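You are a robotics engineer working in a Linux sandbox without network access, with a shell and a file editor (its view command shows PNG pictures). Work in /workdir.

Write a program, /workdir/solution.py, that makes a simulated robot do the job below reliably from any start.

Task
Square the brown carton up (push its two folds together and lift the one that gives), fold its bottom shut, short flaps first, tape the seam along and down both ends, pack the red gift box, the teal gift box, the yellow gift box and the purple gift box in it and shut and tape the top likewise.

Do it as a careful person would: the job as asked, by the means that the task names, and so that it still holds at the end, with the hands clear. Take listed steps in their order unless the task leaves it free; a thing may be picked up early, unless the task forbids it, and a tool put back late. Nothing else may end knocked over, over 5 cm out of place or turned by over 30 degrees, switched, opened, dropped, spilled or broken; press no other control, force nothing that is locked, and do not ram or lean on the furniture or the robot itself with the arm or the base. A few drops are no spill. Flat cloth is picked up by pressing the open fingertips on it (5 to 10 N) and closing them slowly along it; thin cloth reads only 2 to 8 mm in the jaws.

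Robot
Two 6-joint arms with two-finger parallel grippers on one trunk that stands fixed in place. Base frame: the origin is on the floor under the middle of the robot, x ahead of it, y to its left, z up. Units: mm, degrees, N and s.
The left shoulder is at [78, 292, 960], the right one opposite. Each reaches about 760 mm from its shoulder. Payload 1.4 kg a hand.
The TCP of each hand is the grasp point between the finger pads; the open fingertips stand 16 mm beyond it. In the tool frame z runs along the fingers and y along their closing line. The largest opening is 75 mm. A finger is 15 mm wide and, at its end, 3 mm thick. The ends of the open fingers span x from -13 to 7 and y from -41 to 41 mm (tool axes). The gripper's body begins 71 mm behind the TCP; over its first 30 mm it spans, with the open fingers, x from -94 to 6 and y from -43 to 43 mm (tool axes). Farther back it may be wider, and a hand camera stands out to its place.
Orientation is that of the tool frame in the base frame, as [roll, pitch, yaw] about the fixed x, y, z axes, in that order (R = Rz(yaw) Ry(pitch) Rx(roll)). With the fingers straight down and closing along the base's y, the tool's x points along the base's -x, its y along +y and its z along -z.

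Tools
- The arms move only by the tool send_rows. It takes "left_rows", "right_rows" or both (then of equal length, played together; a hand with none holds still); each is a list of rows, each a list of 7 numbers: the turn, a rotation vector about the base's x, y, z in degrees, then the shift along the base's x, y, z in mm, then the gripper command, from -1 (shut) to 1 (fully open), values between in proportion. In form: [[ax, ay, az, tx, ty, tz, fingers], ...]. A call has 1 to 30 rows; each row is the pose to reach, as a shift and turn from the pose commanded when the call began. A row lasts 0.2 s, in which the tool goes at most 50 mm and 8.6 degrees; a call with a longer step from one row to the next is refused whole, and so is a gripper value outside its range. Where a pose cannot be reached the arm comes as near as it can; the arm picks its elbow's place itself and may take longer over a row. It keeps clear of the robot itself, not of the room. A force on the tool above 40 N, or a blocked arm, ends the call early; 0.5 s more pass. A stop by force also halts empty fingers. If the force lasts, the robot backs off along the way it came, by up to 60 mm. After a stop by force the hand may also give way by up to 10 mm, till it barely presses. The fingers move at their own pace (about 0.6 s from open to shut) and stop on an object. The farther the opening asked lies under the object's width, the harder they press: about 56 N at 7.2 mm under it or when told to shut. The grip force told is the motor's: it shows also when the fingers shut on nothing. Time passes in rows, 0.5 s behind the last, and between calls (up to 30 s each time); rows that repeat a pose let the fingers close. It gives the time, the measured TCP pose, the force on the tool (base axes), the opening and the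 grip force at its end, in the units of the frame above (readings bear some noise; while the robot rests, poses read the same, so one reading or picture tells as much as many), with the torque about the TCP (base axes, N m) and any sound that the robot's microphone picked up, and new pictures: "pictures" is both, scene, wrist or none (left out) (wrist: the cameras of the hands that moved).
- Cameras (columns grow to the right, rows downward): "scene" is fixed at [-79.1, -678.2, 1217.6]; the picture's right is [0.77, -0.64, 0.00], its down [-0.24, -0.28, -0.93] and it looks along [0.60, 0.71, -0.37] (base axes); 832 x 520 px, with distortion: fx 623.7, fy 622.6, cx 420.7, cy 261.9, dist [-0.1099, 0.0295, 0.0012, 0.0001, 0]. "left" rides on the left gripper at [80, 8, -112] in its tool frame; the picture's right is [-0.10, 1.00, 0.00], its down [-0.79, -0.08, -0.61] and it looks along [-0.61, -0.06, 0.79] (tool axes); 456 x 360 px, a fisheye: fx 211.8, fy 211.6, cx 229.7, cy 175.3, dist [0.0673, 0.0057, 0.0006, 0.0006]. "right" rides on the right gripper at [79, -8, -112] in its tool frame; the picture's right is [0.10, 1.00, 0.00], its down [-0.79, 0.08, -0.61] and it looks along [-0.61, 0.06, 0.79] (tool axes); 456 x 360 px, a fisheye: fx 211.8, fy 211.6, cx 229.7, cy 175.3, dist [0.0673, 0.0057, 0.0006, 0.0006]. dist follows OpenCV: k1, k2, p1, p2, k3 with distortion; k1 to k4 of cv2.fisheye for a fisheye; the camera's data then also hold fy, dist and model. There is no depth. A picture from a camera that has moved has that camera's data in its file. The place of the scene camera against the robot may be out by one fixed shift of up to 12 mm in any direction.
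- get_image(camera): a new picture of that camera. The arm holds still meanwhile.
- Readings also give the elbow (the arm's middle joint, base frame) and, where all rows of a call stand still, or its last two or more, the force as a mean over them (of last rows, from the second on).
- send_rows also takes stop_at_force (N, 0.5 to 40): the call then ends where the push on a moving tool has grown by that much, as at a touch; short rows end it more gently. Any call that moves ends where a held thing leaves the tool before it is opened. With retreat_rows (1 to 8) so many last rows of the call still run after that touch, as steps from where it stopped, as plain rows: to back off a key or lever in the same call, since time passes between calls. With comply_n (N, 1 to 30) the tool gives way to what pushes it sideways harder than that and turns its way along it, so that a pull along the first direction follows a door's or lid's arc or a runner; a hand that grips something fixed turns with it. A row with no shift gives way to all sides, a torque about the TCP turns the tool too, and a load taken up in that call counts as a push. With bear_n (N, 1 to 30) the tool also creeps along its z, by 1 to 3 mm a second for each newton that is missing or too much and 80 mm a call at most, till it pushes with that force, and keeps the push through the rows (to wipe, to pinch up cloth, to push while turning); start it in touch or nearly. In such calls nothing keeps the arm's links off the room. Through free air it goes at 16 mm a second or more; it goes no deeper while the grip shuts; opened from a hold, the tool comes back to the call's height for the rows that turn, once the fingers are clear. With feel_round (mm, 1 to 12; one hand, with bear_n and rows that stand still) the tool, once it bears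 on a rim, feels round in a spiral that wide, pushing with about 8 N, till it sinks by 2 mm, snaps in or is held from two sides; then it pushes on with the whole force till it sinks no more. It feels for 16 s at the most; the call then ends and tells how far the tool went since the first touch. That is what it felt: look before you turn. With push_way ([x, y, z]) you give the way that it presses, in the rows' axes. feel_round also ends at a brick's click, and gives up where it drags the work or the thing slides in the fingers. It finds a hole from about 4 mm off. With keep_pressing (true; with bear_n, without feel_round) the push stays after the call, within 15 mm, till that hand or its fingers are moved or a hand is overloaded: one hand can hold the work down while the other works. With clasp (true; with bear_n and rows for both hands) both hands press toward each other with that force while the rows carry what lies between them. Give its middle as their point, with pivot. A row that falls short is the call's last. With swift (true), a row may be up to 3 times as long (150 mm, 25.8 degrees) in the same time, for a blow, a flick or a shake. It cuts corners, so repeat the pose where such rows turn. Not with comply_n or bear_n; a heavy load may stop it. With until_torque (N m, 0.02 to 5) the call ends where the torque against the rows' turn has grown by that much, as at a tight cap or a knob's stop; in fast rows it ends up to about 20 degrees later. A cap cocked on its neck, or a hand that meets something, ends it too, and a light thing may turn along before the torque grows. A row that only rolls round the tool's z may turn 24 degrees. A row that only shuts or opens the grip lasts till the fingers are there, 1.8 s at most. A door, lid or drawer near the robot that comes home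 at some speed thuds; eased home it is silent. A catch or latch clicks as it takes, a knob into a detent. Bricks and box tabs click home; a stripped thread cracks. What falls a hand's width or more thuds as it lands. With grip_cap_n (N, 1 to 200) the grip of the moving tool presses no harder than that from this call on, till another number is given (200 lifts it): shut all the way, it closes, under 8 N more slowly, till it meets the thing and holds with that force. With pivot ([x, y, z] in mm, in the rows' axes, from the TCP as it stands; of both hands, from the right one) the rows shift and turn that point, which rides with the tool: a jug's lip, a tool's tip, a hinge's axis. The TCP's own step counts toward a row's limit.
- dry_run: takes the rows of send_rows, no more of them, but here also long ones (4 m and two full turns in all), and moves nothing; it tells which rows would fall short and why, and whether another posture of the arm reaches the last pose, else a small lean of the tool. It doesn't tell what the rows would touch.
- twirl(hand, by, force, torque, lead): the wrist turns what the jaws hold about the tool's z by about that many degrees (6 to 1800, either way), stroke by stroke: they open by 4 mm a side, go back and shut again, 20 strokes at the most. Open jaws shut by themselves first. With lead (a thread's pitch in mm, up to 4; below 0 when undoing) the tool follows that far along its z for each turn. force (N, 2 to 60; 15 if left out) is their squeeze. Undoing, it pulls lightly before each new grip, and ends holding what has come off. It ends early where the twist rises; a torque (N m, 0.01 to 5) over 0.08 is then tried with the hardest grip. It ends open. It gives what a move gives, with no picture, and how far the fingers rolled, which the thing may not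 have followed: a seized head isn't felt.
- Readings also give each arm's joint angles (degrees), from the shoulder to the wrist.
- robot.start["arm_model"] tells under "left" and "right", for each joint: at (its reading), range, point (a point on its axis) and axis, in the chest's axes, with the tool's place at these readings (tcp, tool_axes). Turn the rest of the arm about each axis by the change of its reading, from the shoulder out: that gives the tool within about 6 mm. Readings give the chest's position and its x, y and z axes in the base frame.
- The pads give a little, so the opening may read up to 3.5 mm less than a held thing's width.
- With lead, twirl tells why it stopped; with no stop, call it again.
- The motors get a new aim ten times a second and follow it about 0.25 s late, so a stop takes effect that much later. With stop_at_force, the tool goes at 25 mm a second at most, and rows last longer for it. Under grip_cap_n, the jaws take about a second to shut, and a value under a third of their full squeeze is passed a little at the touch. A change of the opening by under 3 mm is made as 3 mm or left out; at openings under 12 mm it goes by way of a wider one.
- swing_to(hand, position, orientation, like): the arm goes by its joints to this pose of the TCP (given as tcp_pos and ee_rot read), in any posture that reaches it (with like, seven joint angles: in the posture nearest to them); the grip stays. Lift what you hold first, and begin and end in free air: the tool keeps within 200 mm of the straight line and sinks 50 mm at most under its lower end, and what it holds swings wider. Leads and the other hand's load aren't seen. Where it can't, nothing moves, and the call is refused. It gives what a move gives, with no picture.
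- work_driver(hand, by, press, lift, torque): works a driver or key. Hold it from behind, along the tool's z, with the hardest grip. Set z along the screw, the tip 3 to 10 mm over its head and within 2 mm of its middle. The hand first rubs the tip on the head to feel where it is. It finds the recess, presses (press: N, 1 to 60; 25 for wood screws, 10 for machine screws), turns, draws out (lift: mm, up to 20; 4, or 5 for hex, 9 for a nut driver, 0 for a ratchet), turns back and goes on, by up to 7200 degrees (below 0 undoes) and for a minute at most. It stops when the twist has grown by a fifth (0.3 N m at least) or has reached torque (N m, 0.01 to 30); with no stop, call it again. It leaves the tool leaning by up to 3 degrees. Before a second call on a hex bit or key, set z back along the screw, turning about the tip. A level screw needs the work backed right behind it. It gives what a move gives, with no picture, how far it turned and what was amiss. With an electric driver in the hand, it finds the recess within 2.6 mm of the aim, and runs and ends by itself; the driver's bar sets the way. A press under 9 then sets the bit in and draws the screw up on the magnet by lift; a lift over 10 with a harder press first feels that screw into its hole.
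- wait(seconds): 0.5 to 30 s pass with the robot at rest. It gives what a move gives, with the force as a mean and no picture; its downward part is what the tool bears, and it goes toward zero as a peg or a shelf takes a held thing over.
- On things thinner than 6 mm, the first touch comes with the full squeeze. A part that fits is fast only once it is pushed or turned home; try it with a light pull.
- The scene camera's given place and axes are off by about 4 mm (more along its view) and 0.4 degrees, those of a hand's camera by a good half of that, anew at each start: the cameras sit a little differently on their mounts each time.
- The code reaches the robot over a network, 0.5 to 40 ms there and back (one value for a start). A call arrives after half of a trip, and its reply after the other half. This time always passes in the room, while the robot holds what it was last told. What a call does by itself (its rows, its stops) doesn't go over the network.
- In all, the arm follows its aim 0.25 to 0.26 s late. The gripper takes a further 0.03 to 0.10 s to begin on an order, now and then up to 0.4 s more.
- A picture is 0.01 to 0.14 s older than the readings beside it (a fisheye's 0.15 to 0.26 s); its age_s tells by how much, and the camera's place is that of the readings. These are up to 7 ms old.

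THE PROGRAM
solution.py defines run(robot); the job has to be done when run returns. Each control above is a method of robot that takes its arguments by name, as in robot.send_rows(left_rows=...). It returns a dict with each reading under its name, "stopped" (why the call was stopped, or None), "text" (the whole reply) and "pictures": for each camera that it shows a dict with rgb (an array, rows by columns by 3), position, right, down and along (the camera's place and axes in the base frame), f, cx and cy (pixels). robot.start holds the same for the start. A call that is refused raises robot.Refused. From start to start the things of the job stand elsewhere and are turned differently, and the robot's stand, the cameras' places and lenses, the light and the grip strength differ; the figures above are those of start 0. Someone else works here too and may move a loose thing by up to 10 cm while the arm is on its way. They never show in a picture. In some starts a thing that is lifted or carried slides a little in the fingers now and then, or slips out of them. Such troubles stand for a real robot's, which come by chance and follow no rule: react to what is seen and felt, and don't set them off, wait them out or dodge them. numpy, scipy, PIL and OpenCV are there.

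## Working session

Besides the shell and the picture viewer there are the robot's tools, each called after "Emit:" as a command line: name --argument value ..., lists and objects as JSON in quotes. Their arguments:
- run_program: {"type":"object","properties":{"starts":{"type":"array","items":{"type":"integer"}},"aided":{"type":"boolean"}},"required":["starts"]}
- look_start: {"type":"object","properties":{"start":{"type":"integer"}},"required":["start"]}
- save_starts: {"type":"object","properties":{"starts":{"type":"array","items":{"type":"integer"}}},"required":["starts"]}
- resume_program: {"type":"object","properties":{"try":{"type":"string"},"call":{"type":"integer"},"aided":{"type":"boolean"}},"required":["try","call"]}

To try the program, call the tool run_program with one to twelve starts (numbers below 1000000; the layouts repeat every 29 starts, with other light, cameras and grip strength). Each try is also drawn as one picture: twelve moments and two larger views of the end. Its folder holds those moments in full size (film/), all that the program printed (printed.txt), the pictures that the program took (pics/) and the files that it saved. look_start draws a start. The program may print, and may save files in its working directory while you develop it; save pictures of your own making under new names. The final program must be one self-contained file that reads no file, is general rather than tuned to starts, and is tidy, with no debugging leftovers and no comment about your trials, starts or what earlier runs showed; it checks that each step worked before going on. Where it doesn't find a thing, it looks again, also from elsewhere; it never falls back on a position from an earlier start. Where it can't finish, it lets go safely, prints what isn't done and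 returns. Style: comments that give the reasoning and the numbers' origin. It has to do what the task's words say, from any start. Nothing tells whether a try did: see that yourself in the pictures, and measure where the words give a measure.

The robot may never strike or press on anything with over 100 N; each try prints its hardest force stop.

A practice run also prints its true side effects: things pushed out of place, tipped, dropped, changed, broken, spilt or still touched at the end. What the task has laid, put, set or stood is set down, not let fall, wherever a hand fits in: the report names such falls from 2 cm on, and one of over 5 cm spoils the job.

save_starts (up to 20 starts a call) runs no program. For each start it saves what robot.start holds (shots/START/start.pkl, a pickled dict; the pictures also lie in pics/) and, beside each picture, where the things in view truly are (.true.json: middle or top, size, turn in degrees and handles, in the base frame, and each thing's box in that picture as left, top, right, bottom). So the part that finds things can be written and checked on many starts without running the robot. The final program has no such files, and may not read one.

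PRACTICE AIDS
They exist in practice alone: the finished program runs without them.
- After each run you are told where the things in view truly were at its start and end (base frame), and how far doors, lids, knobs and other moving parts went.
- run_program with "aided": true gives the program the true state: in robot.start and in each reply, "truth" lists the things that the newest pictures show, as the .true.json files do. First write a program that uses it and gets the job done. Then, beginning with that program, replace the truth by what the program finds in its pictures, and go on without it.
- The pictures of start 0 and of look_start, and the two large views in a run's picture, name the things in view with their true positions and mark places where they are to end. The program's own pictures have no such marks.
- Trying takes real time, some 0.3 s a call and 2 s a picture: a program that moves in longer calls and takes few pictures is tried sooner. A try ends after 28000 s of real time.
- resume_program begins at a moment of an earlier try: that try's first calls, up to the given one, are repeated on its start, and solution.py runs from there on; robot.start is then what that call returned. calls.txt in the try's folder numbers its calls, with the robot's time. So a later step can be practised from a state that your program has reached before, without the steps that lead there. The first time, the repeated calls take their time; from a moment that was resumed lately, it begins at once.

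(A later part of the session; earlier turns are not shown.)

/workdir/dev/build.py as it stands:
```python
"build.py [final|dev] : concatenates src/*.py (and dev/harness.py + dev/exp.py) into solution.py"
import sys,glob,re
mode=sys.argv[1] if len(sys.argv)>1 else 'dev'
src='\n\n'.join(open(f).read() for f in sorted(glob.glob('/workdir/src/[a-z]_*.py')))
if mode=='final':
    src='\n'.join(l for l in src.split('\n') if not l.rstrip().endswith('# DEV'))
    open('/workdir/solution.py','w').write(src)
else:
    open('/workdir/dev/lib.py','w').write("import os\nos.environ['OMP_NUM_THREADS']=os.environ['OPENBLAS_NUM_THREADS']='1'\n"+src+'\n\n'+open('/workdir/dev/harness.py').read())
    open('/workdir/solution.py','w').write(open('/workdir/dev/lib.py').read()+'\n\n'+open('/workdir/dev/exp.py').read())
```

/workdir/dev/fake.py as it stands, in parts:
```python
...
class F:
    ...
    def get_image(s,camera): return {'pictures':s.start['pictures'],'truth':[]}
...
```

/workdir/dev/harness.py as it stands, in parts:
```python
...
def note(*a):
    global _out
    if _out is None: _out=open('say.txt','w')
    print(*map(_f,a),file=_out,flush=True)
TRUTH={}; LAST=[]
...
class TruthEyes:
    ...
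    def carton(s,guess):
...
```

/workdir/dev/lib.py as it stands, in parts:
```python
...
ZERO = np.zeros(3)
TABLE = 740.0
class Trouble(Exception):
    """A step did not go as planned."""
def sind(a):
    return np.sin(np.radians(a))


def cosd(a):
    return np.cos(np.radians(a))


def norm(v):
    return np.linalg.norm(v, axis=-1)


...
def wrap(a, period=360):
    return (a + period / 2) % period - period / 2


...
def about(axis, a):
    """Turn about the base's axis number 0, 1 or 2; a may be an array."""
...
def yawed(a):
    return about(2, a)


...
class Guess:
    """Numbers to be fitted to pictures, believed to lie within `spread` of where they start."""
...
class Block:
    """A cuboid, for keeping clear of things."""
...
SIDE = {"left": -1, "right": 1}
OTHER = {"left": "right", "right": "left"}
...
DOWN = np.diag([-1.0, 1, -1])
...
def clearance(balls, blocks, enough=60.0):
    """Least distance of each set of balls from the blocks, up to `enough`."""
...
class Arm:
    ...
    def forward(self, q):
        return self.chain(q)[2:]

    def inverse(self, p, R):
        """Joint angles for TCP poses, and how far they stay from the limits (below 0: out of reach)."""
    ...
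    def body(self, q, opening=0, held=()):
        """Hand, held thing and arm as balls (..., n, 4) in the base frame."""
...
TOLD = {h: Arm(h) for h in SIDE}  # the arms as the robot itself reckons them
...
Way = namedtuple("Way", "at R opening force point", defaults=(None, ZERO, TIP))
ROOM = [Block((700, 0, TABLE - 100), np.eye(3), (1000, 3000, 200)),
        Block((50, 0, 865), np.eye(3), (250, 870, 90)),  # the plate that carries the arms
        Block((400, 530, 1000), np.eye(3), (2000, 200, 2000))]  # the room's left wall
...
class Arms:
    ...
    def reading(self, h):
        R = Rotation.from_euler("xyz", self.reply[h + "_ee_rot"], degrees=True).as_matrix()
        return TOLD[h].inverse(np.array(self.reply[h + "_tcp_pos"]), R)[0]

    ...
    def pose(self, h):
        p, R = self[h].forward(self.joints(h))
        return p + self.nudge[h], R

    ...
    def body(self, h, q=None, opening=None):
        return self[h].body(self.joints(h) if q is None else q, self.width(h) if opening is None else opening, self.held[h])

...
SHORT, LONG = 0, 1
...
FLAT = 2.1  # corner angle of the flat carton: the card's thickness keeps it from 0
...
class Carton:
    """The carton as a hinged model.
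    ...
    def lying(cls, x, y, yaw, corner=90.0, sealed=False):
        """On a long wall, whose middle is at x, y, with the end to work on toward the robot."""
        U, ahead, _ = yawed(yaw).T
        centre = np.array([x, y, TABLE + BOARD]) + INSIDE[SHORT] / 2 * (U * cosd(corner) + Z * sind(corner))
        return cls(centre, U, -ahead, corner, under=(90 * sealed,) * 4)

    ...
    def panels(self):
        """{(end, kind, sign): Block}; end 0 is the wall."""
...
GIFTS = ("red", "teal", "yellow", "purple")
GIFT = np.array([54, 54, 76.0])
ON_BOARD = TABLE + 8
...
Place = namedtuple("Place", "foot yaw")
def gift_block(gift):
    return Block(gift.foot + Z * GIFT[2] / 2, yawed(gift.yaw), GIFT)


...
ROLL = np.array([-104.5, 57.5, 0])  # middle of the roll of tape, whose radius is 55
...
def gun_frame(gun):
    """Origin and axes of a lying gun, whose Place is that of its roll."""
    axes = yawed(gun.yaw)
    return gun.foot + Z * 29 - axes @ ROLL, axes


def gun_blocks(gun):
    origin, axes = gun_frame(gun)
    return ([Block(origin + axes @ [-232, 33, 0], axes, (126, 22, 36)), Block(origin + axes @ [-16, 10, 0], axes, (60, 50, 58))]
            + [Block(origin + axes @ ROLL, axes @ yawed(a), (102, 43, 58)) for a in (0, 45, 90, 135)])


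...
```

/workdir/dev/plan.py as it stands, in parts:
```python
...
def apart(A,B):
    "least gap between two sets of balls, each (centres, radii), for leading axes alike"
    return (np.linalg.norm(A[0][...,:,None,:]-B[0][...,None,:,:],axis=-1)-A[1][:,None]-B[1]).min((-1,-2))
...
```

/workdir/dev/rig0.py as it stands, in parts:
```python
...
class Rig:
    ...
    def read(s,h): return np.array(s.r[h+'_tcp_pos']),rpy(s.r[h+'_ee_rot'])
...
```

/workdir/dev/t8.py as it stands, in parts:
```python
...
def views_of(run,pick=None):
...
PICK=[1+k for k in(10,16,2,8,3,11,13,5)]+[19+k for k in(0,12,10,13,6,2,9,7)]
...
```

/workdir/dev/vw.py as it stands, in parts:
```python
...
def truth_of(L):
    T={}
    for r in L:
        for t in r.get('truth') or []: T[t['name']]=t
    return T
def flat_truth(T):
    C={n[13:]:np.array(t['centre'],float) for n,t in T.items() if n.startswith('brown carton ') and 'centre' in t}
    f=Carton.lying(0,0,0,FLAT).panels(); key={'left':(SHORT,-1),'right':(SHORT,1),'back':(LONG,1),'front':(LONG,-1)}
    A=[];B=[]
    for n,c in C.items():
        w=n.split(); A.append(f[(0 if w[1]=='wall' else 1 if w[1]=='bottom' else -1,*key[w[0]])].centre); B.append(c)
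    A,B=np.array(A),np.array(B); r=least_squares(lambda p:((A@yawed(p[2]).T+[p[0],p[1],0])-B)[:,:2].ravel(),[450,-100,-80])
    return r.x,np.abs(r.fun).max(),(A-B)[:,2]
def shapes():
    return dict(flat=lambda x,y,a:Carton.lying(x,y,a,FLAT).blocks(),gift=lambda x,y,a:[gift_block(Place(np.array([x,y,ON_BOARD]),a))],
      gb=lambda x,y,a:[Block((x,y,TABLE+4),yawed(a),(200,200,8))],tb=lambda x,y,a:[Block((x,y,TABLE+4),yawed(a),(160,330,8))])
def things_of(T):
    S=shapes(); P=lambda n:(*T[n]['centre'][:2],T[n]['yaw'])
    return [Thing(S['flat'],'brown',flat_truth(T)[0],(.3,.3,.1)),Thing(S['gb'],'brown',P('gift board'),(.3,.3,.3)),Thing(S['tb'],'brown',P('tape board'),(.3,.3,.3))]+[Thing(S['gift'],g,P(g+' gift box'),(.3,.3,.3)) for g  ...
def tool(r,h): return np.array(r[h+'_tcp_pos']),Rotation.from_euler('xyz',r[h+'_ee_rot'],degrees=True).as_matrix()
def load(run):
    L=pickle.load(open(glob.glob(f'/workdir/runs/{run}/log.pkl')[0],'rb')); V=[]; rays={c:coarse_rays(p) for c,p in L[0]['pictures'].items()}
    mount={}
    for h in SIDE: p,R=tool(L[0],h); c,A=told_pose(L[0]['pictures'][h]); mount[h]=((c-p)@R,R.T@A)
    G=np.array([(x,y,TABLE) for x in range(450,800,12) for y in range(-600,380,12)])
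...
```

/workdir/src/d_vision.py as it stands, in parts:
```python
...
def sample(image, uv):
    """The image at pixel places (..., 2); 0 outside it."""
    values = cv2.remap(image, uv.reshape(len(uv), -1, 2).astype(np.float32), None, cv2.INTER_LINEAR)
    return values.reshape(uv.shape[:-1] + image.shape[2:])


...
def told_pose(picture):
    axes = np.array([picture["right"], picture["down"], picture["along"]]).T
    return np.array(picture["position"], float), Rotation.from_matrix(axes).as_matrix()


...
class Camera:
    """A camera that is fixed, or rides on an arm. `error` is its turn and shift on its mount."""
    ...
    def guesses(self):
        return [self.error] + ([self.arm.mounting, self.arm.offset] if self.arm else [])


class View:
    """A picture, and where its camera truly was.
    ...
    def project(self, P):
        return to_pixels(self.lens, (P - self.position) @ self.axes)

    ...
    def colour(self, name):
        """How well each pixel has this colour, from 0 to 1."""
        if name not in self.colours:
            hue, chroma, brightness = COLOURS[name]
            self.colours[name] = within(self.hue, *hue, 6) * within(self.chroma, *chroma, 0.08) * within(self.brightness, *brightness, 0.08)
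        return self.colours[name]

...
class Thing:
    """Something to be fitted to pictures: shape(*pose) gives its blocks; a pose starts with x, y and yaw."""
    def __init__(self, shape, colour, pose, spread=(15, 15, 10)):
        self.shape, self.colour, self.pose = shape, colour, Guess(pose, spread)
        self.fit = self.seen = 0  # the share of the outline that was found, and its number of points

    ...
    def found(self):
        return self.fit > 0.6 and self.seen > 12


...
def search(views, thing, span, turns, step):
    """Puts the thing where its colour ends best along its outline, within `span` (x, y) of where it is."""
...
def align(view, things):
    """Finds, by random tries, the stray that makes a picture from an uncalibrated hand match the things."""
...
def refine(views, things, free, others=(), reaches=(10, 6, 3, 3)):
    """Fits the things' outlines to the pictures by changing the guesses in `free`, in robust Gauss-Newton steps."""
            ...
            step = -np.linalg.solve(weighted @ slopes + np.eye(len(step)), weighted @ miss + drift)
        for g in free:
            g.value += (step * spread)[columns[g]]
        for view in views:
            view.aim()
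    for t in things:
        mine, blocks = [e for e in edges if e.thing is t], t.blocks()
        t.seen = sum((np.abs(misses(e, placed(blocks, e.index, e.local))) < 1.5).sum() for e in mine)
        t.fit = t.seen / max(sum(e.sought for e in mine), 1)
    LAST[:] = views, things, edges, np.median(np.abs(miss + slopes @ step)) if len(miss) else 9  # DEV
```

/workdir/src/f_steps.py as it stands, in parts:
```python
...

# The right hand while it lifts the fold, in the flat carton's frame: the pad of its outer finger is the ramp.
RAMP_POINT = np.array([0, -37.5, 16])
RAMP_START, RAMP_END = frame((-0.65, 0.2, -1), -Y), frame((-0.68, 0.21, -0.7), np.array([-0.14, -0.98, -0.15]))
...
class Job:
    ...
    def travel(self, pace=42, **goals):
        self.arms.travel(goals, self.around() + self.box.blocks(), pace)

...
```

View /workdir/dev/z.png

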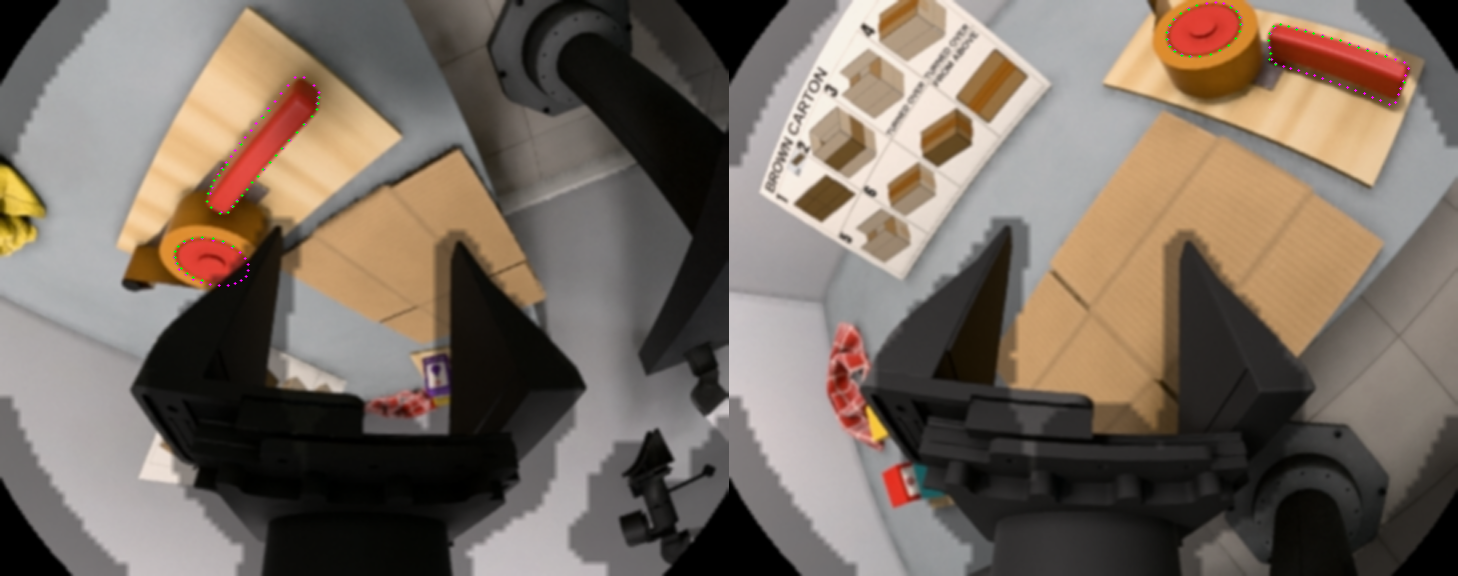

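```bash
cd /workdir
cat > src/e_eyes.py <<'E'
# ---------------------------------------------------------------- finding the things

PARK = {"left": Way(np.array([250, 230, 990.0]), DOWN, 75), "right": Way(np.array([250, -110, 990.0]), DOWN, 75)}
ASIDE = {"left": Way(np.array([210, 335, 990.0]), DOWN), "right": Way(np.array([250, -360, 990.0]), DOWN)}

# Postures from which the hand's camera sees the middle of the table. They lie as far apart in
# every joint as can be, so that the pictures tell the joints' offsets apart.
SURVEY = {"left": [(59, -18, 124, 50, 118, -30), (23, 27, 87, 29, 85, -105), (21, 37, 56, 79, 84, -107), (62, 71, 29, 71, 160, -98),
                   (63, 29, 107, -8, 109, 108), (8, 25, 124, -25, 32, 104), (-6, 62, 51, 77, 15, 70), (-8, -6, 129, 34, 25, 82)],
          "right": [(-10, -12, 110, 70, 85, -20), (-34, -11, 114, 64, 69, -109), (-23, 39, 64, 76, 72, -80), (45, 42, 84, 36, 159, -99),
                    (65, 35, 72, 79, 135, -95), (51, -15, 129, 44, 115, 105), (14, 25, 102, 41, 52, 97), (-32, 44, 95, 23, 10, 104)]}
UNSEEN = [Block((700, 0, TABLE), np.eye(3), (1000, 3000, 200)), Block((800, -130, 860), np.eye(3), (330, 700, 260))]  # before the first look
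BOARDS = {"gift": (200, 200, 8), "tape": (330, 160, 8)}


def flat_shape(x, y, yaw):
    return Carton.lying(x, y, yaw, FLAT).blocks()


def gift_shape(x, y, yaw, z):
    return [gift_block(Place(np.array([x, y, z]), yaw))]


def gun_shape(x, y, yaw):
    """The gun's red parts: the hub's disc, as six crossed strips, and the handle."""
    origin, axes = gun_frame(Place(np.array([x, y, ON_BOARD]), yaw))
    hub = [Block(origin + axes @ (ROLL + [0, 1.5, 24.5]), axes @ yawed(a), (75.5, 20.2, 1)) for a in range(0, 180, 30)]
    return hub + [Block(origin + axes @ [-229, 32, -2], axes, (126, 19, 30))]


def card_shape(x, y, yaw):
    """The card with the instructions: an A3 sheet that leans back."""
    axes = yawed(yaw) @ about(1, 30)
    return [Block(np.array([x, y, TABLE + 5]) + axes[:, 2] * 148.5, axes, (3, 420, 297))]


def board_shape(name):
    return lambda x, y, yaw: [Block((x, y, TABLE + 4), yawed(yaw), BOARDS[name])]


def facing(views, x, y, span, count=4):
    """The pictures that show this part of the table best."""
    spots = np.array([(x + a * span[0], y + b * span[1], TABLE + 40) for a in np.linspace(-1, 1, 7) for b in np.linspace(-1, 1, 7)])
    return sorted(views, key=lambda v: -(sample(v.usable, v.project(spots)) * v.lens["f"] ** 0.5 / norm(spots - v.position)).sum())[:count]


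def locate(views, thing, tries, others=(), free=()):
    """Seeks a thing in ever wider (span, turns, step) until it is found."""
    start = thing.pose.value.copy()
    for span, turns, step in tries:
        thing.pose = Guess(start, thing.pose.spread)
        search(facing(views, *start[:2], span), thing, span, turns, step)
        refine(facing(views, *thing.pose.value[:2], (50, 50), 5), [thing], [thing.pose, *free], others)
        note('  locate', thing.colour, thing.pose.value, round(100 * thing.fit), thing.seen)  # DEV
        if thing.found():
            return True
    return False


class Eyes:
    """Knows where the things are."""

    def __init__(self, robot, arms):
        self.robot, self.arms = robot, arms
        pictures = robot.start["pictures"]
        self.cameras = {h: Camera(pictures[h], arms[h], TOLD[h].forward(arms.reading(h))) for h in SIDE}
        self.cameras["scene"] = Camera(pictures["scene"])
        self.gifts, self.boards, self.card, self.gun, self.edge = {}, {}, [], None, None

    def blocks(self, but_for=None):
        return self.footprints() + self.gift_blocks(but_for) + (gun_blocks(self.gun) if self.gun else [])

    def gift_blocks(self, but_for=None):
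        return [gift_block(gift) for name, gift in self.gifts.items() if name != but_for]

    def footprints(self):
        return [*self.boards.values(), *self.card]

    def take(self, name):
        arms, camera = self.arms, self.cameras[name]
        picture, joints = self.robot.get_image(camera=name)["pictures"][name], None
        if camera.arm:  # the picture's own pose is newer than the last readings
            position, axes = told_pose(picture)
            R = axes @ camera.axes.T
            joints = arms.joints(name) - arms[name].offset.value + TOLD[name].inverse(position - R @ camera.position, R)[0] - arms.reading(name)
        return View(camera, picture, joints, np.vstack([arms.body(h) for h in SIDE]) + [0, 0, 0, 3])

    def tour(self):
        """Pictures from all the survey's postures; the first and the last are the fixed camera's."""
        arms = self.arms
        arms.travel(PARK, ROOM + UNSEEN)
        views = [self.take(name) for name in ("scene", "right", "left")]
        for h in SIDE:
            for q in SURVEY[h]:
                arms.travel({h: Way(*arms[h].forward(np.array(q, float)), 75, point=ZERO), OTHER[h]: ASIDE[OTHER[h]]}, ROOM + UNSEEN)
                views.append(self.take(h))
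        arms.travel(PARK, ROOM + UNSEEN)
        return views + [self.take("scene")]

    def survey(self):
        """Calibrates arms and cameras on the flat carton, then finds everything else; returns the carton."""
        for _ in range(3):
            views = self.tour()
            flat = Thing(flat_shape, "brown", (480, -110, -60))
            if not any(locate([view], flat, [((150, 170), range(-88, 90, 4), 10)]) for view in views[:3]):
                continue
            after = Thing(flat_shape, "brown", flat.pose.value)
            refine(views[-1:], [after], [after.pose])
            if after.found() and norm(after.pose.value - flat.pose.value) < 4 or not after.sought:  # nobody has moved it meanwhile
                return self.study(views[:-1], flat)
        raise Trouble("the flat carton is not to be seen")

    def study(self, views, flat):
        calibration = [g for camera in self.cameras.values() for g in camera.guesses()] + [v.stray for v in views]
        for view in views[1:]:
            align(view, [flat])
        refine(views, [flat], [flat.pose, *calibration], reaches=(8, 6, 4))

        things = {name: Thing(gift_shape, name, (500, 150, 0, ON_BOARD), (15, 15, 10, 0)) for name in GIFTS}
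        things["gun"], things["card"] = Thing(gun_shape, "red", (580, -480, 0)), Thing(card_shape, "white", (780, -130, 0))
        found = {name: locate(views, things[name], [((200, 180), range(0, 90, 18), 7), ((260, 600), range(0, 90, 18), 7)]) for name in GIFTS}
        found["gun"] = locate(views, things["gun"], [((180, 150), range(-24, 25, 6), 8), ((260, 300), range(-180, 180, 8), 8)])
        if not all(found.values()):
            raise Trouble("not to be seen: " + ", ".join(name for name in found if not found[name]))
        x, y, yaw = things["gun"].pose.value
        things["tape"] = Thing(board_shape("tape"), "brown", (x - 36 * cosd(yaw), y - 36 * sind(yaw), yaw))
        things["gift"] = Thing(board_shape("gift"), "brown", (*np.mean([things[name].pose.value[:2] for name in GIFTS], 0), 0))
        tall = gun_blocks(Place(np.array([x, y, ON_BOARD]), yaw)) + [b for name in GIFTS for b in things[name].blocks()]
        locate(views, things["tape"], [((40, 40), range(-12, 13, 4), 8), ((130, 130), range(-32, 33, 4), 8)], tall)
        locate(views, things["gift"], [((60, 60), range(0, 90, 5), 8), ((160, 160), range(0, 90, 5), 8)], tall)
        locate(views, things["card"], [((170, 240), range(-24, 25, 4), 12)], tall)

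        sharp = [flat] + [things[name] for name in (*GIFTS, *BOARDS)]
        refine(views, sharp, [t.pose for t in sharp] + calibration, tall[:-4], (5, 3, 3))
        refine(views, [things["gun"]], [things["gun"].pose], reaches=(4, 3))
        x, y, yaw = things["gun"].pose.value
        self.gun, self.card = Place(np.array([x, y, ON_BOARD]), yaw), things["card"].blocks()
        self.gifts = {name: Place(things[name].pose.value[[0, 1, 3]], things[name].pose.value[2]) for name in GIFTS}
        self.boards = {name: things[name].blocks()[0] for name in BOARDS}
        self.edge = self.table_edge(views, flat)
        report(self, views, flat, things)  # DEV
        return Carton.lying(*flat.pose.value, FLAT)

    def table_edge(self, views, flat):
        """The front edge runs along y. Coming from the table's middle, it is where the grey first ends."""
        x, y = np.meshgrid(np.arange(560, 180, -4.0), np.arange(-560, 260, 8.0), indexing="ij")
        spots = np.stack([x, y, np.full_like(x, TABLE)], -1)
        bare = clearance(np.pad(spots, ((0, 0), (0, 0), (0, 1)))[:, :, None], self.blocks() + flat.blocks()) > 12
        weights = [sample(v.usable, v.project(spots)) * bare for v in views]
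        grey = sum(w * sample(v.colour("grey"), v.project(spots)) for v, w in zip(views, weights))
        share, wide = grey.sum(1) / (sum(weights).sum(1) + 1e-6), bare.mean(1) > 0.3
        note('edge', (100 * share[wide]).round().astype(int).tolist())  # DEV
        return x[np.r_[np.flatnonzero(wide & (share < 0.55)), -1][0], 0] + 2
E
python3 - <<'E'
s=open('/workdir/src/d_vision.py').read()
s=s.replace("self.fit = self.seen = 0  # the share of the outline that was found, and its number of points","self.sought = self.seen = self.fit = 0  # points of the outline in view, those found, and their share")
s=s.replace("self.fit > 0.6 and","self.fit > 0.4 and").replace("        t.fit = t.seen / max(sum(e.sought for e in mine), 1)","        t.sought = sum(e.sought for e in mine)\n        t.fit = t.seen / max(t.sought, 1)")
open('/workdir/src/d_vision.py','w').write(s)
s=open('/workdir/src/f_steps.py').read()
a=s.index("PARK = "); b=s.index("\n# The right hand while")
s=s[:a]+s[b:]
open('/workdir/src/f_steps.py','w').write(s)
s=open('/workdir/dev/harness.py').read()
s+='''
def flat_truth(T):
    C={n[13:]:np.array(t['centre'],float) for n,t in T.items() if n.startswith('brown carton ') and 'centre' in t and 'inside' not in n}
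    f=Carton.lying(0,0,0,FLAT).panels(); key={'left':(SHORT,-1),'right':(SHORT,1),'back':(LONG,1),'front':(LONG,-1)}
    A=[];B=[]
    for n,c in C.items():
        w=n.split(); A.append(f[(0 if w[1]=='wall' else 1 if w[1]=='bottom' else -1,*key[w[0]])].centre); B.append(c)
    A,B=np.array(A),np.array(B); return least_squares(lambda p:((A@yawed(p[2]).T+[p[0],p[1],0])-B)[:,:2].ravel(),[450,-100,-80]).x
def report(eyes,views,flat,things):
    for h in SIDE: note(h,eyes.arms[h].offset.value,eyes.arms[h].mounting.value,eyes.cameras[h].error.value)
    note('scene',eyes.cameras['scene'].error.value,'edge',eyes.edge,'strays',[int(norm(v.stray.value*[7,7,7,1,1,1])) for v in views])
    note('fits',int(100*flat.fit),{n:int(100*t.fit) for n,t in things.items()},'card',things['card'].pose.value)
    if 'brown carton' in TRUTH:
        out=['flat',flat.pose.value-flat_truth(TRUTH)]
        for n,t in things.items():
            T=TRUTH.get({'gun':'red tape gun','gift':'gift board','tape':'tape board'}.get(n,n+' gift box'))
            if T: p=T['centre']+(n=='gun')*yawed(T['yaw'])@[36.5,7.5,0]; out+=[n,np.r_[t.pose.value[:2]-p[:2],wrap(t.pose.value[2]-T['yaw'],90)]]
        note(*out)
'''
open('/workdir/dev/harness.py','w').write(s)
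E
python3 dev/build.py; cd dev; cat > t10.py <<'E'
from t8 import *
for run in ('065_start20','066_start4','065_start18'):
    t0=time.time(); L,V,cams,arms=views_of(run,PICK); TRUTH.update(truth_of(L)); e=Eyes.__new__(Eyes); e.arms=arms; e.cameras=cams; e.gun=None
    flat=Thing(flat_shape,'brown',(480,-110,-60)); locate(V[:1],flat,[((150,170),range(-88,90,4),10)])
    e.study(V,flat); print(time.time()-t0)
E
python3 t10.py
```

```text
search brown [ 410. -150.  -84.] 39.0
  locate brown [ 407.4 -150.4  -83.5] 77 97
search red [489.  68.   0.] 16.5
  locate red [489.2  67.9  -2.1 748. ] 50 104
search teal [496. 166.  72.] 21.0
  locate teal [496.1 167.8  81.3 748. ] 54 114
search yellow [391.  82.  72.] 11.1
  locate yellow [388.8  76.6  83.8 748. ] 62 125
search purple [398. 173.   0.] 22.9
  locate purple [396.  176.    0.2 748. ] 69 135
search red [ 504. -534.  -12.] 13.1
  locate red [ 504.1 -533.3  -13.2] 43 110
search brown [ 469.  -541.1   -9.2] 14.7
  locate brown [ 467.1 -542.2  -10.7] 81 154
search brown [446.5 126.1  85. ] 17.9
  locate brown [442.9 121.9  86.1] 87 167
search white [ 706. -178.   16.] 21.6
  locate white [ 705.  -174.8   15.9] 73 193
edge [75 77 81 81 88 89 91 93 94 97 97 98 97 97 96 96 96 96 96 96 95 94 82 44 41 41 41 41 41 41 42 42 42 43 44 44 44 45 46 47 47]
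left [-0.5  0.2 -0.9 -1.9 -1.6 -1.2] [ 0.4  0.3 -2.3  0.3 -1.3] [-0.1  0.1  0.2  1.  -1.3 -2.8]
right [ 0.7 -0.1 -0.7  2.9  1.5 -4.5] [ 0.8 -2.  -5.   0.  -0.7] [-0.2  0.1 -0.   2.6  0.8 -2.1]
scene [-0.1  0.2 -0.4 -2.2  5.2 -1.1] edge 254.0 strays [0 0 1 1 1 1 2 1 1 1 1 1 1 1 0 1 1 1 1]
fits 92 {'red': 63, 'teal': 58, 'yellow': 66, 'purple': 82, 'gun': 38, 'card': 73, 'tape': 77, 'gift': 90} card [ 705.  -174.8   15.9]
flat [ 5.3 -3.7 -0. ] red [ 5.8 -1.6 -1.6] teal [ 6.2 -1.1 -1. ] yellow [ 5.4 -0.8 -0.5] purple [ 4.7 -0.4 -0.6] gun [ 5.2 -5.7 -3.5] tape [ 4.5 -8.6 -1.1] gift [ 6.6  0.1 -0.3]
5.439884662628174
search brown [ 530. -140.  -92.] 38.1
  locate brown [ 527.5 -140.8  -91.5] 77 96
search red [629.  75.  18.] 17.7
  locate red [627.1  74.   14.5 748. ] 63 130
search teal [608. 173.   0.] 23.2
  locate teal [610.3 173.4   6.8 748. ] 66 130
search yellow [524.  61.   0.] 20.3
  locate yellow [527.4  56.1   7.4 748. ] 83 171
search purple [510. 159.  18.] 28.4
  locate purple [509.8 155.9  17.  748. ] 60 124
search red [ 672. -526.   -6.] 30.2
  locate red [ 672.5 -525.7   -3.9] 63 193
search brown [ 636.6 -539.3   -3.9] 19.6
  locate brown [ 637.7 -537.5   -3.7] 70 136
search brown [564.7 118.8  10. ] 13.6
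  locate brown [569.  116.2   9.3] 92 140
search white [ 838. -190.   -4.] 14.1
  locate white [ 835.3 -188.4   -3.7] 74 210
edge [93 93 93 92 92 91 91 91 91 91 90 90 90 90 90 87 41 23 23 26 29 29 29 31 31 32 32 33 34 35 36 37 38 39 40 41 42 42 43 42 43 44 44 45 45 45 46 47 47 48 49 50 51 51 51 51 52 53 54 54 55 56 56 56 57 57 57 56 56 57]
left [-0.1  0.6 -0.3 -1.3 -0.5  0.8] [-0.4  2.7 -1.8  0.3 -1.6] [-0.1 -0.1 -0.1  2.9  0.8 -1.8]
right [-0.4  0.1 -0.5 -3.3 -0.9 -4.8] [-2.  -0.2 -1.9 -0.2 -1. ] [-0.   0.3  0.1  1.   1.3  0. ]
scene [ 0.1  0.   0.3  0.7 -7.1  0.2] edge 398.0 strays [0 1 2 0 0 0 2 0 1 2 1 0 0 0 0 1 1 1 1]
fits 90 {'red': 68, 'teal': 67, 'yellow': 76, 'purple': 76, 'gun': 57, 'card': 73, 'tape': 91, 'gift': 85} card [ 835.3 -188.4   -3.7]
flat [ 0.5 -0.8 -0.4] red [1.6 1.8 1.1] teal [1.8 2.5 0.1] yellow [1.2 1.6 0. ] purple [ 0.9  3.2 -0. ] gun [ 0.2 -3.4 -0.3] tape [ 0.9 -7.3 -0.4] gift [3.5 3.  0.3]
5.501190185546875
search brown [530. -60. -84.] 39.8
  locate brown [531.2 -57.5 -83.3] 89 111
search red [566. 257.  72.] 18.1
  locate red [562.5 259.2  79.  748. ] 75 144
search teal [538. 159.  72.] 26.4
  locate teal [538.5 160.1  72.4 748. ] 74 156
search yellow [657. 229.  72.] 16.3
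  locate yellow [661.7 235.3  73.2 748. ] 56 103
search purple [636. 131.  72.] 22.9
  locate purple [637.  136.5  80.9 748. ] 56 114
search red [ 664. -414.   12.] 28.1
  locate red [ 668.4 -409.8   13.1] 75 225
search brown [ 641.3 -433.9   13.1] 21.6
  locate brown [ 638.3 -431.9   12.7] 96 224
search brown [603.9 193.8  75. ] 16.0
  locate brown [600.  198.1  76.5] 97 135
search white [886. -70.   0.] 15.1
  locate white [875.2 -64.   -2.7] 75 208
edge [93 93 93 93 94 93 95 94 93 93 93 93 93 93 93 93 93 92 71 33 25 26 29 33 33 34 36 36 37 39 39 40 40 41 42 42 43 44 45 45 46 46 46 45 44 44 45 46 46 47 48 48 49 50 51 51 51 51 52 53 53 54 55 55 55 56 56 56 56 55 54 53 52 51]
left [-1.3 -0.2 -0.8 -5.1 -1.3 -1.7] [-0.3  2.9  0.8  0.7 -0.6] [-0.1 -0.1 -0.   2.9 -1.5 -1.3]
right [ 0.1  0.7 -0.3  1.4  0.3  4. ] [ 3.9  1.3 -4.4  0.3 -1.6] [ 0.   0.1  0.1 -1.  -0.3  0.9]
scene [ -0.1   0.2   0.1  -6.6 -10.   -5.5] edge 402.0 strays [0 1 1 1 2 1 1 1 0 2 2 0 0 1 1 1 1 1 1]
fits 90 {'red': 77, 'teal': 72, 'yellow': 57, 'purple': 65, 'gun': 53, 'card': 75, 'tape': 89, 'gift': 88} card [875.2 -64.   -2.7]
flat [ 5.6  6.3 -0.2] red [ 6.2 11.  -0.9] teal [ 5.4  9.4 -0.8] yellow [ 9.  11.7 -0.9] purple [ 6.7  9.8 -1.2] gun [5.9 6.7 0.8] tape [ 8.   1.8 -0.2] gift [ 7.1 10.2 -0.4]
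5.941661834716797
```

```bash
cd /workdir/dev; cat > t9.py <<'E'
from t8 import *
for run in ('065_start20','066_start4','065_start18'):
    L,V,cams,arms=views_of(run); T=truth_of(L); P=lambda n:(*T[n]['centre'][:2],T[n]['yaw'])
    box=lambda x,y,a,l,w,z0,z1,u=0:[Block(np.array([x,y,TABLE+(z0+z1)/2])+u*yawed(a)[:,0],yawed(a),(l,w,z1-z0))]
    flat=Thing(box,'brown',(*lib.flat_truth(T),376,254,0,8,75),(.3,.3,.1,5,5,3,3,3))
    things=[flat,Thing(box,'brown',(*P('gift board'),200,200,0,8),(.3,.3,.3,3,3,3,3)),Thing(box,'brown',(*P('tape board'),160,330,0,8),(.3,.3,.3,3,3,3,3))]+[Thing(box,g,(*P(g+' gift box'),54,54,8,84),(.3,.3,.3,3,3,3,3)) for g in GIFTS]
    V=V[1:]
    for v in V: align(v,[flat]+things[3:])
    cal=[g for c in cams.values() for g in c.guesses()]+[v.stray for v in V]
    refine(V,things,cal,reaches=(8,6)); refine(V,things,cal+[t.pose for t in things],reaches=(4,3,3,3)); print(LAST[3],[int(100*t.fit) for t in things])
    for t in things: print('  ',(t.pose.value-t.pose.mean)[:3],t.pose.value[3:])
    for h in SIDE: note(h,arms[h].offset.value,arms[h].mounting.value,cams[h].error.value)
v=V[20]; cv2.imwrite('z.png',cv2.resize(np.hstack([V[k].lens['rgb'][40:260,100:360] for k in(18,20)]),None,fx=2.8,fy=2.8,interpolation=cv2.INTER_CUBIC)[...,::-1])
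b=Carton.lying(0,0,0,FLAT).panels()
for k,B in b.items(): print(k,B.centre-np.abs(B.axes)@B.half,B.centre+np.abs(B.axes)@B.half) if k[0]>=0 else 0
E
python3 t9.py
```

```text
0.25769862640943764 [86, 94, 69, 63, 59, 69, 81]
   [-0.2 -0.   0.2] [367.5 253.3   2.2   6.   75.9]
   [ 0.1  0.4 -0.2] [200.3 199.6   6.    7.9]
   [-0.   0.  -0.6] [159.4 330.1   1.2   1.6]
   [ 0.  -0.1 -0. ] [52.1 52.2  8.5 82.6]
   [ 0.2 -0.3 -0. ] [52.2 52.4  9.6 83.7]
   [ 0.3  0.1 -0.1] [53.  53.1  8.6 83.8]
   [-0.3 -0.2 -0. ] [52.6 52.6  8.8 83.7]
left [-0.4  0.2 -0.4 -2.3 -1.5 -1. ] [-1.3  0.6  0.8  0.6 -1. ] [-0.1  0.1  0.1 -0.5 -1.7 -1.4]
right [ 0.9  0.  -0.1  2.3  1.6 -4.2] [ 0.  -0.1 -6.3  0.4 -0.7] [-0.2  0.1 -0.1  1.5  2.2 -1.7]
0.2279348500323457 [89, 92, 67, 70, 66, 78, 76]
   [-0.  -0.   0.1] [367.1 254.    5.5   5.4  75.8]
   [0.3 0.2 0.2] [199.8 198.7   5.4   7.7]
   [-0.1 -0.1 -0.2] [158.8 329.    0.6   2.2]
   [-0.   0.   0.1] [52.3 52.2  8.  82.2]
   [-0.2 -0.2  0. ] [52.8 52.4  8.7 83.2]
   [ 0.1 -0.1  0.1] [53.1 53.2  8.2 83.6]
   [-0.   0.2  0. ] [52.6 53.   9.  83.6]
left [-0.2  0.3  0.2 -1.7 -0.4  0.8] [ 1.7 -1.3  1.8  0.7 -1.2] [-0.2 -0.1 -0.1  0.8  0.5  1.3]
right [-0.1  0.1 -0.1 -3.4 -0.7 -4.6] [ 2.4 -1.4 -5.5  0.3 -0.9] [-0.1  0.3  0.1 -0.1  2.5  0.6]
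0.2599587102334466 [87, 93, 72, 79, 68, 62, 67]
   [-0.2 -0.   0.1] [367.7 253.4   4.4   5.9  75.8]
   [ 0.1 -0.  -0.4] [200.2 199.3   6.    7.5]
   [ 0.  -0.  -0.4] [159.1 329.5   1.5   2.2]
   [ 0.  -0.  -0.1] [52.3 53.1  8.4 83.1]
   [-0.1 -0.1 -0.1] [52.1 53.1  7.7 82.9]
   [ 0.1 -0.  -0.1] [52.2 53.4  8.8 84.6]
   [ 0.   0.3 -0.1] [52.2 52.6  7.8 82.5]
left [-1.  -0.  -0.5 -5.4 -1.2 -1.4] [-1.6 -4.4  2.   0.7 -0.6] [-0.1 -0.1  0.   0.6 -2.6  0.2]
right [-0.   0.9  0.4  1.   0.3  4.1] [ 3.2 -2.7 -5.2  0.7 -1.5] [ 0.1  0.2  0.1 -2.7  0.6  0.9]
(0, 0, -1) [-110.1  -46.7  743.5] [ 39.9  46.7 752.5]
(1, 0, -1) [-107.1 -123.1  743.6] [ 36.9 -46.7 752.4]
(0, 0, 1) [110.  -46.7 740. ] [260.   46.7 749. ]
(1, 0, 1) [ 113.  -123.1  740.1] [257.  -46.7 748.9]
(0, 1, -1) [-110.   -50.7  740. ] [110.   50.7 743.5]
(1, 1, -1) [-107.  -127.1  740. ] [107.  -50.7 743.5]
(0, 1, 1) [ 39.9 -50.7 749. ] [259.9  50.7 752.5]
(1, 1, 1) [  42.9 -127.1  749. ] [256.9 -50.7 752.5]
```

```bash
cd /workdir/dev; cat > t9.py <<'E'
from t8 import *
def flatb(x,y,a,c,gl,gw,gt,dz):
    return [Block(b.centre+dz*Z,b.axes,2*b.half+[gl,gw,gt]) for b in Carton.lying(x,y,a,c).blocks()]
for run in ('065_start20','066_start4','065_start18'):
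    L,V,cams,arms=views_of(run); T=truth_of(L); P=lambda n:(*T[n]['centre'][:2],T[n]['yaw'])
    print({n[13:]:(t['centre'][2],t.get('now')) for n,t in T.items() if n.startswith('brown') and 'wall' in n})
    box=lambda x,y,a,l,w,z0,z1,u=0:[Block(np.array([x,y,TABLE+(z0+z1)/2])+u*yawed(a)[:,0],yawed(a),(l,w,z1-z0))]
    flat=Thing(flatb,'brown',(*lib.flat_truth(T),2.1,0,0,0,0),(.3,.3,.1,1,3,3,2,2))
    things=[flat,Thing(box,'brown',(*P('gift board'),200,200,0,8),(.3,.3,.3,3,3,3,.1)),Thing(box,'brown',(*P('tape board'),160,330,0,8),(.3,.3,.3,3,3,3,.1))]+[Thing(box,g,(*P(g+' gift box'),54,54,8,84),(.3,.3,.3,3,3,3,3)) for g in GIFTS]
    V=V[1:]
    for v in V: align(v,[flat]+things[3:])
    cal=[g for c in cams.values() for g in c.guesses()]+[v.stray for v in V]
    refine(V,things,cal,reaches=(8,6)); refine(V,things,cal+[t.pose for t in things],reaches=(4,3,3,3)); print(LAST[3],[int(100*t.fit) for t in things])
    for t in things[:4]: print('  ',(t.pose.value-t.pose.mean)[:3],t.pose.value[3:])
    for h in SIDE: note(h,arms[h].offset.value,arms[h].mounting.value,cams[h].error.value)
E
python3 t9.py
```

```text
{'left wall': (748.0, 2.0), 'back wall': (751.0, 178.0), 'right wall': (744.0, 2.0)}
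0.19460373586822935 [92, 93, 70, 62, 60, 70, 81]
   [-0.1 -0.   0.1] [ 2.   0.3 -0.8 -5.5  2.5]
   [-0.1  0.1 -0.1] [200.2 199.6   6.6   8. ]
   [ 0.  -0.  -0.5] [159.4 329.2   6.7   8. ]
   [ 0.  0. -0.] [52.2 52.4  8.4 82.8]
left [-0.5  0.2 -0.4 -2.3 -1.5 -1. ] [-1.   1.7  0.1  0.1 -0.8] [-0.1  0.1  0.1 -0.6 -1.7 -1.3]
right [ 1.  -0.  -0.   2.4  1.6 -4.2] [ 0.6  1.3 -2.4 -0.1 -0.6] [-0.2  0.1 -0.1  1.2  2.2 -2. ]
{'left wall': (748.0, 2.0), 'back wall': (751.0, 178.0), 'right wall': (744.0, 2.0)}
0.1803166636079101 [93, 93, 72, 71, 66, 78, 76]
   [ 0. -0.  0.] [ 2.3 -0.1 -0.9 -1.7  0. ]
   [ 0.2 -0.   0.4] [199.8 198.9   6.5   8. ]
   [-0.1 -0.1 -0.2] [159.  328.6   6.5   8. ]
   [-0.1  0.1  0.1] [52.3 52.1  8.8 83. ]
left [-0.2  0.3  0.2 -1.6 -0.4  0.9] [ 2.   0.9  0.3  0.1 -1.2] [-0.2 -0.1 -0.1  0.3  0.7  1.3]
right [-0.1  0.1 -0.2 -3.3 -0.7 -4.6] [ 2.   0.4 -1.7 -0.2 -0.9] [-0.   0.3  0.1 -0.5  2.6  0.6]
{'left wall': (748.0, 2.0), 'back wall': (751.0, 178.0), 'right wall': (744.0, 2.0)}
0.2008489209451053 [90, 92, 72, 78, 68, 63, 66]
   [-0.1 -0.1 -0. ] [ 1.9  0.  -1.3 -2.6  1.5]
   [ 0.1 -0.2 -0.3] [200.  199.5   6.5   8. ]
   [ 0.1 -0.  -0.3] [158.9 328.2   6.3   8. ]
   [-0.  -0.  -0.1] [52.4 53.1  8.  82.7]
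left [-1.  -0.2 -0.5 -5.4 -1.3 -1.4] [-1.6 -3.   0.7  0.3 -0.6] [-0.1 -0.2 -0.   0.2 -2.1 -0.2]
right [-0.   0.9  0.4  0.9  0.3  4. ] [ 3.3 -1.5 -2.5  0.3 -1.7] [ 0.1  0.2  0.1 -2.7  0.5  1.1]
```

```bash
cd /workdir && python3 - <<'E'
s=open('src/e_eyes.py').read()
s=s.replace('''def flat_shape(x, y, yaw):
    return Carton.lying(x, y, yaw, FLAT).blocks()


def gift_shape(x, y, yaw, z):
    return [gift_block(Place(np.array([x, y, z]), yaw))]
''','''# The shapes as pictures show them: the dark rims of flat things are lost in their shadows, and a gift's edges are rounded.

def flat_shape(x, y, yaw):
    return [Block(b.centre + 1.25 * Z, b.axes, 2 * b.half - [0, 1, 2.5]) for b in Carton.lying(x, y, yaw, FLAT).blocks()]


def gift_shape(x, y, yaw, z):
    return [Block((x, y, z + GIFT[2] / 2), yawed(yaw), GIFT - 1.4)]
''')
s=s.replace("[Block((x, y, TABLE + 4), yawed(yaw), BOARDS[name])]","[Block((x, y, ON_BOARD - 0.75), yawed(yaw), (*BOARDS[name], 1.5))]")
s=s.replace('{"gift": (200, 200, 8), "tape": (330, 160, 8)}','{"gift": (200, 200), "tape": (329, 159)}')
s=s.replace("{name: things[name].blocks()[0] for name in BOARDS}","{name: board_block(name, *things[name].pose.value) for name in BOARDS}")
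s=s.replace('''def facing(''','''def board_block(name, x, y, yaw):
    return Block((x, y, TABLE + 4), yawed(yaw), (*BOARDS[name], 8))


def facing(''')
open('src/e_eyes.py','w').write(s)
E
python3 dev/build.py; cd dev; sed -i "s/e.study(V,flat); print(time.time()-t0)/e.study(V,flat); run=='065_start20' and draw(V=facing(V,500,-530,(50,50),4),cols=2,k=1.7)/" t10.py; python3 t10.py | grep -v "search\|locate\|^edge"
```

```text
left [-0.2  0.1 -0.5 -2.2 -1.5 -1.1] [ 1.3  1.5 -1.   0.  -0.9] [-0.1  0.1  0.1 -0.4 -1.4 -1.4]
right [ 0.6  0.  -0.3  2.6  1.5 -4.4] [-0.2  0.6 -2.7 -0.1 -0.6] [-0.2  0.1 -0.   1.6  1.6 -1.9]
scene [ 0.1 -0.  -0.  -1.4 -1.9 -3.9] edge 250.0 strays [0 0 0 1 0 1 1 1 0 1 1 1 0 1 0 0 1 1 0]
fits 92 {'red': 63, 'teal': 59, 'yellow': 66, 'purple': 82, 'gun': 46, 'card': 76, 'tape': 86, 'gift': 94} card [ 702.1 -177.    15.7]
flat [ 1.3 -2.7 -0.2] red [ 2.5 -2.4 -0.8] teal [ 3.2 -2.9 -0.5] yellow [ 2.8 -1.6 -1.2] purple [ 2.3 -2.  -0.5] gun [ 0.8 -3.5 -0.9] tape [-0.6 -3.6 -0.9] gift [ 2.7 -2.  -0.4]
left [-0.3  0.4  0.  -1.5 -0.4  0.8] [-1.3  0.2 -1.1  0.  -1.3] [-0.1 -0.1 -0.1  1.   0.6  0.4]
right [-0.1  0.3 -0.3 -3.4 -0.8 -4.8] [-0.3 -1.2 -0.1 -0.2 -0.9] [-0.   0.2  0.1 -0.3  2.2  0.6]
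scene [ 0.1  0.1  0.2  2.6  2.7 -2.3] edge 398.0 strays [0 1 1 0 0 1 1 1 0 0 0 0 1 0 0 0 1 1 1]
fits 92 {'red': 70, 'teal': 66, 'yellow': 76, 'purple': 76, 'gun': 59, 'card': 88, 'tape': 94, 'gift': 93} card [ 833.7 -188.8   -3.3]
flat [-2.2 -1.4  0.1] red [-2.3  0.1  0.8] teal [-2.8 -0.3  0.4] yellow [-1.8 -0.3  0.4] purple [-2.3  0.2  0.4] gun [-0.5 -0.8 -0.2] tape [-1.2 -2.  -0.1] gift [-1.8 -0.2  0.5]
left [-1.  -0.1 -0.6 -5.2 -1.3 -1.7] [-0.9  0.   0.3  0.3 -0.6] [-0.  -0.1  0.   0.7 -2.2 -0.1]
right [-0.2  0.9  0.2  1.1  0.3  4. ] [ 2.7  0.6 -2.8  0.3 -1.7] [ 0.   0.1  0.1 -1.9 -0.   1.1]
scene [-0.3  0.2 -0.  -0.4  3.1 -7.3] edge 402.0 strays [0 0 1 1 2 2 1 1 0 2 2 0 0 1 0 0 0 0 1]
fits 88 {'red': 76, 'teal': 74, 'yellow': 58, 'purple': 65, 'gun': 57, 'card': 79, 'tape': 93, 'gift': 93} card [869.6 -70.1  -2.3]
flat [ 1.   1.3 -0.3] red [ 2.2  2.  -0.9] teal [ 1.7  2.2 -0.7] yellow [ 3.9  2.7 -0.2] purple [ 2.   2.4 -1.1] gun [ 0.3  1.9 -0.3] tape [ 0.1  0.4 -0.4] gift [ 2.3  1.7 -0.6]
```

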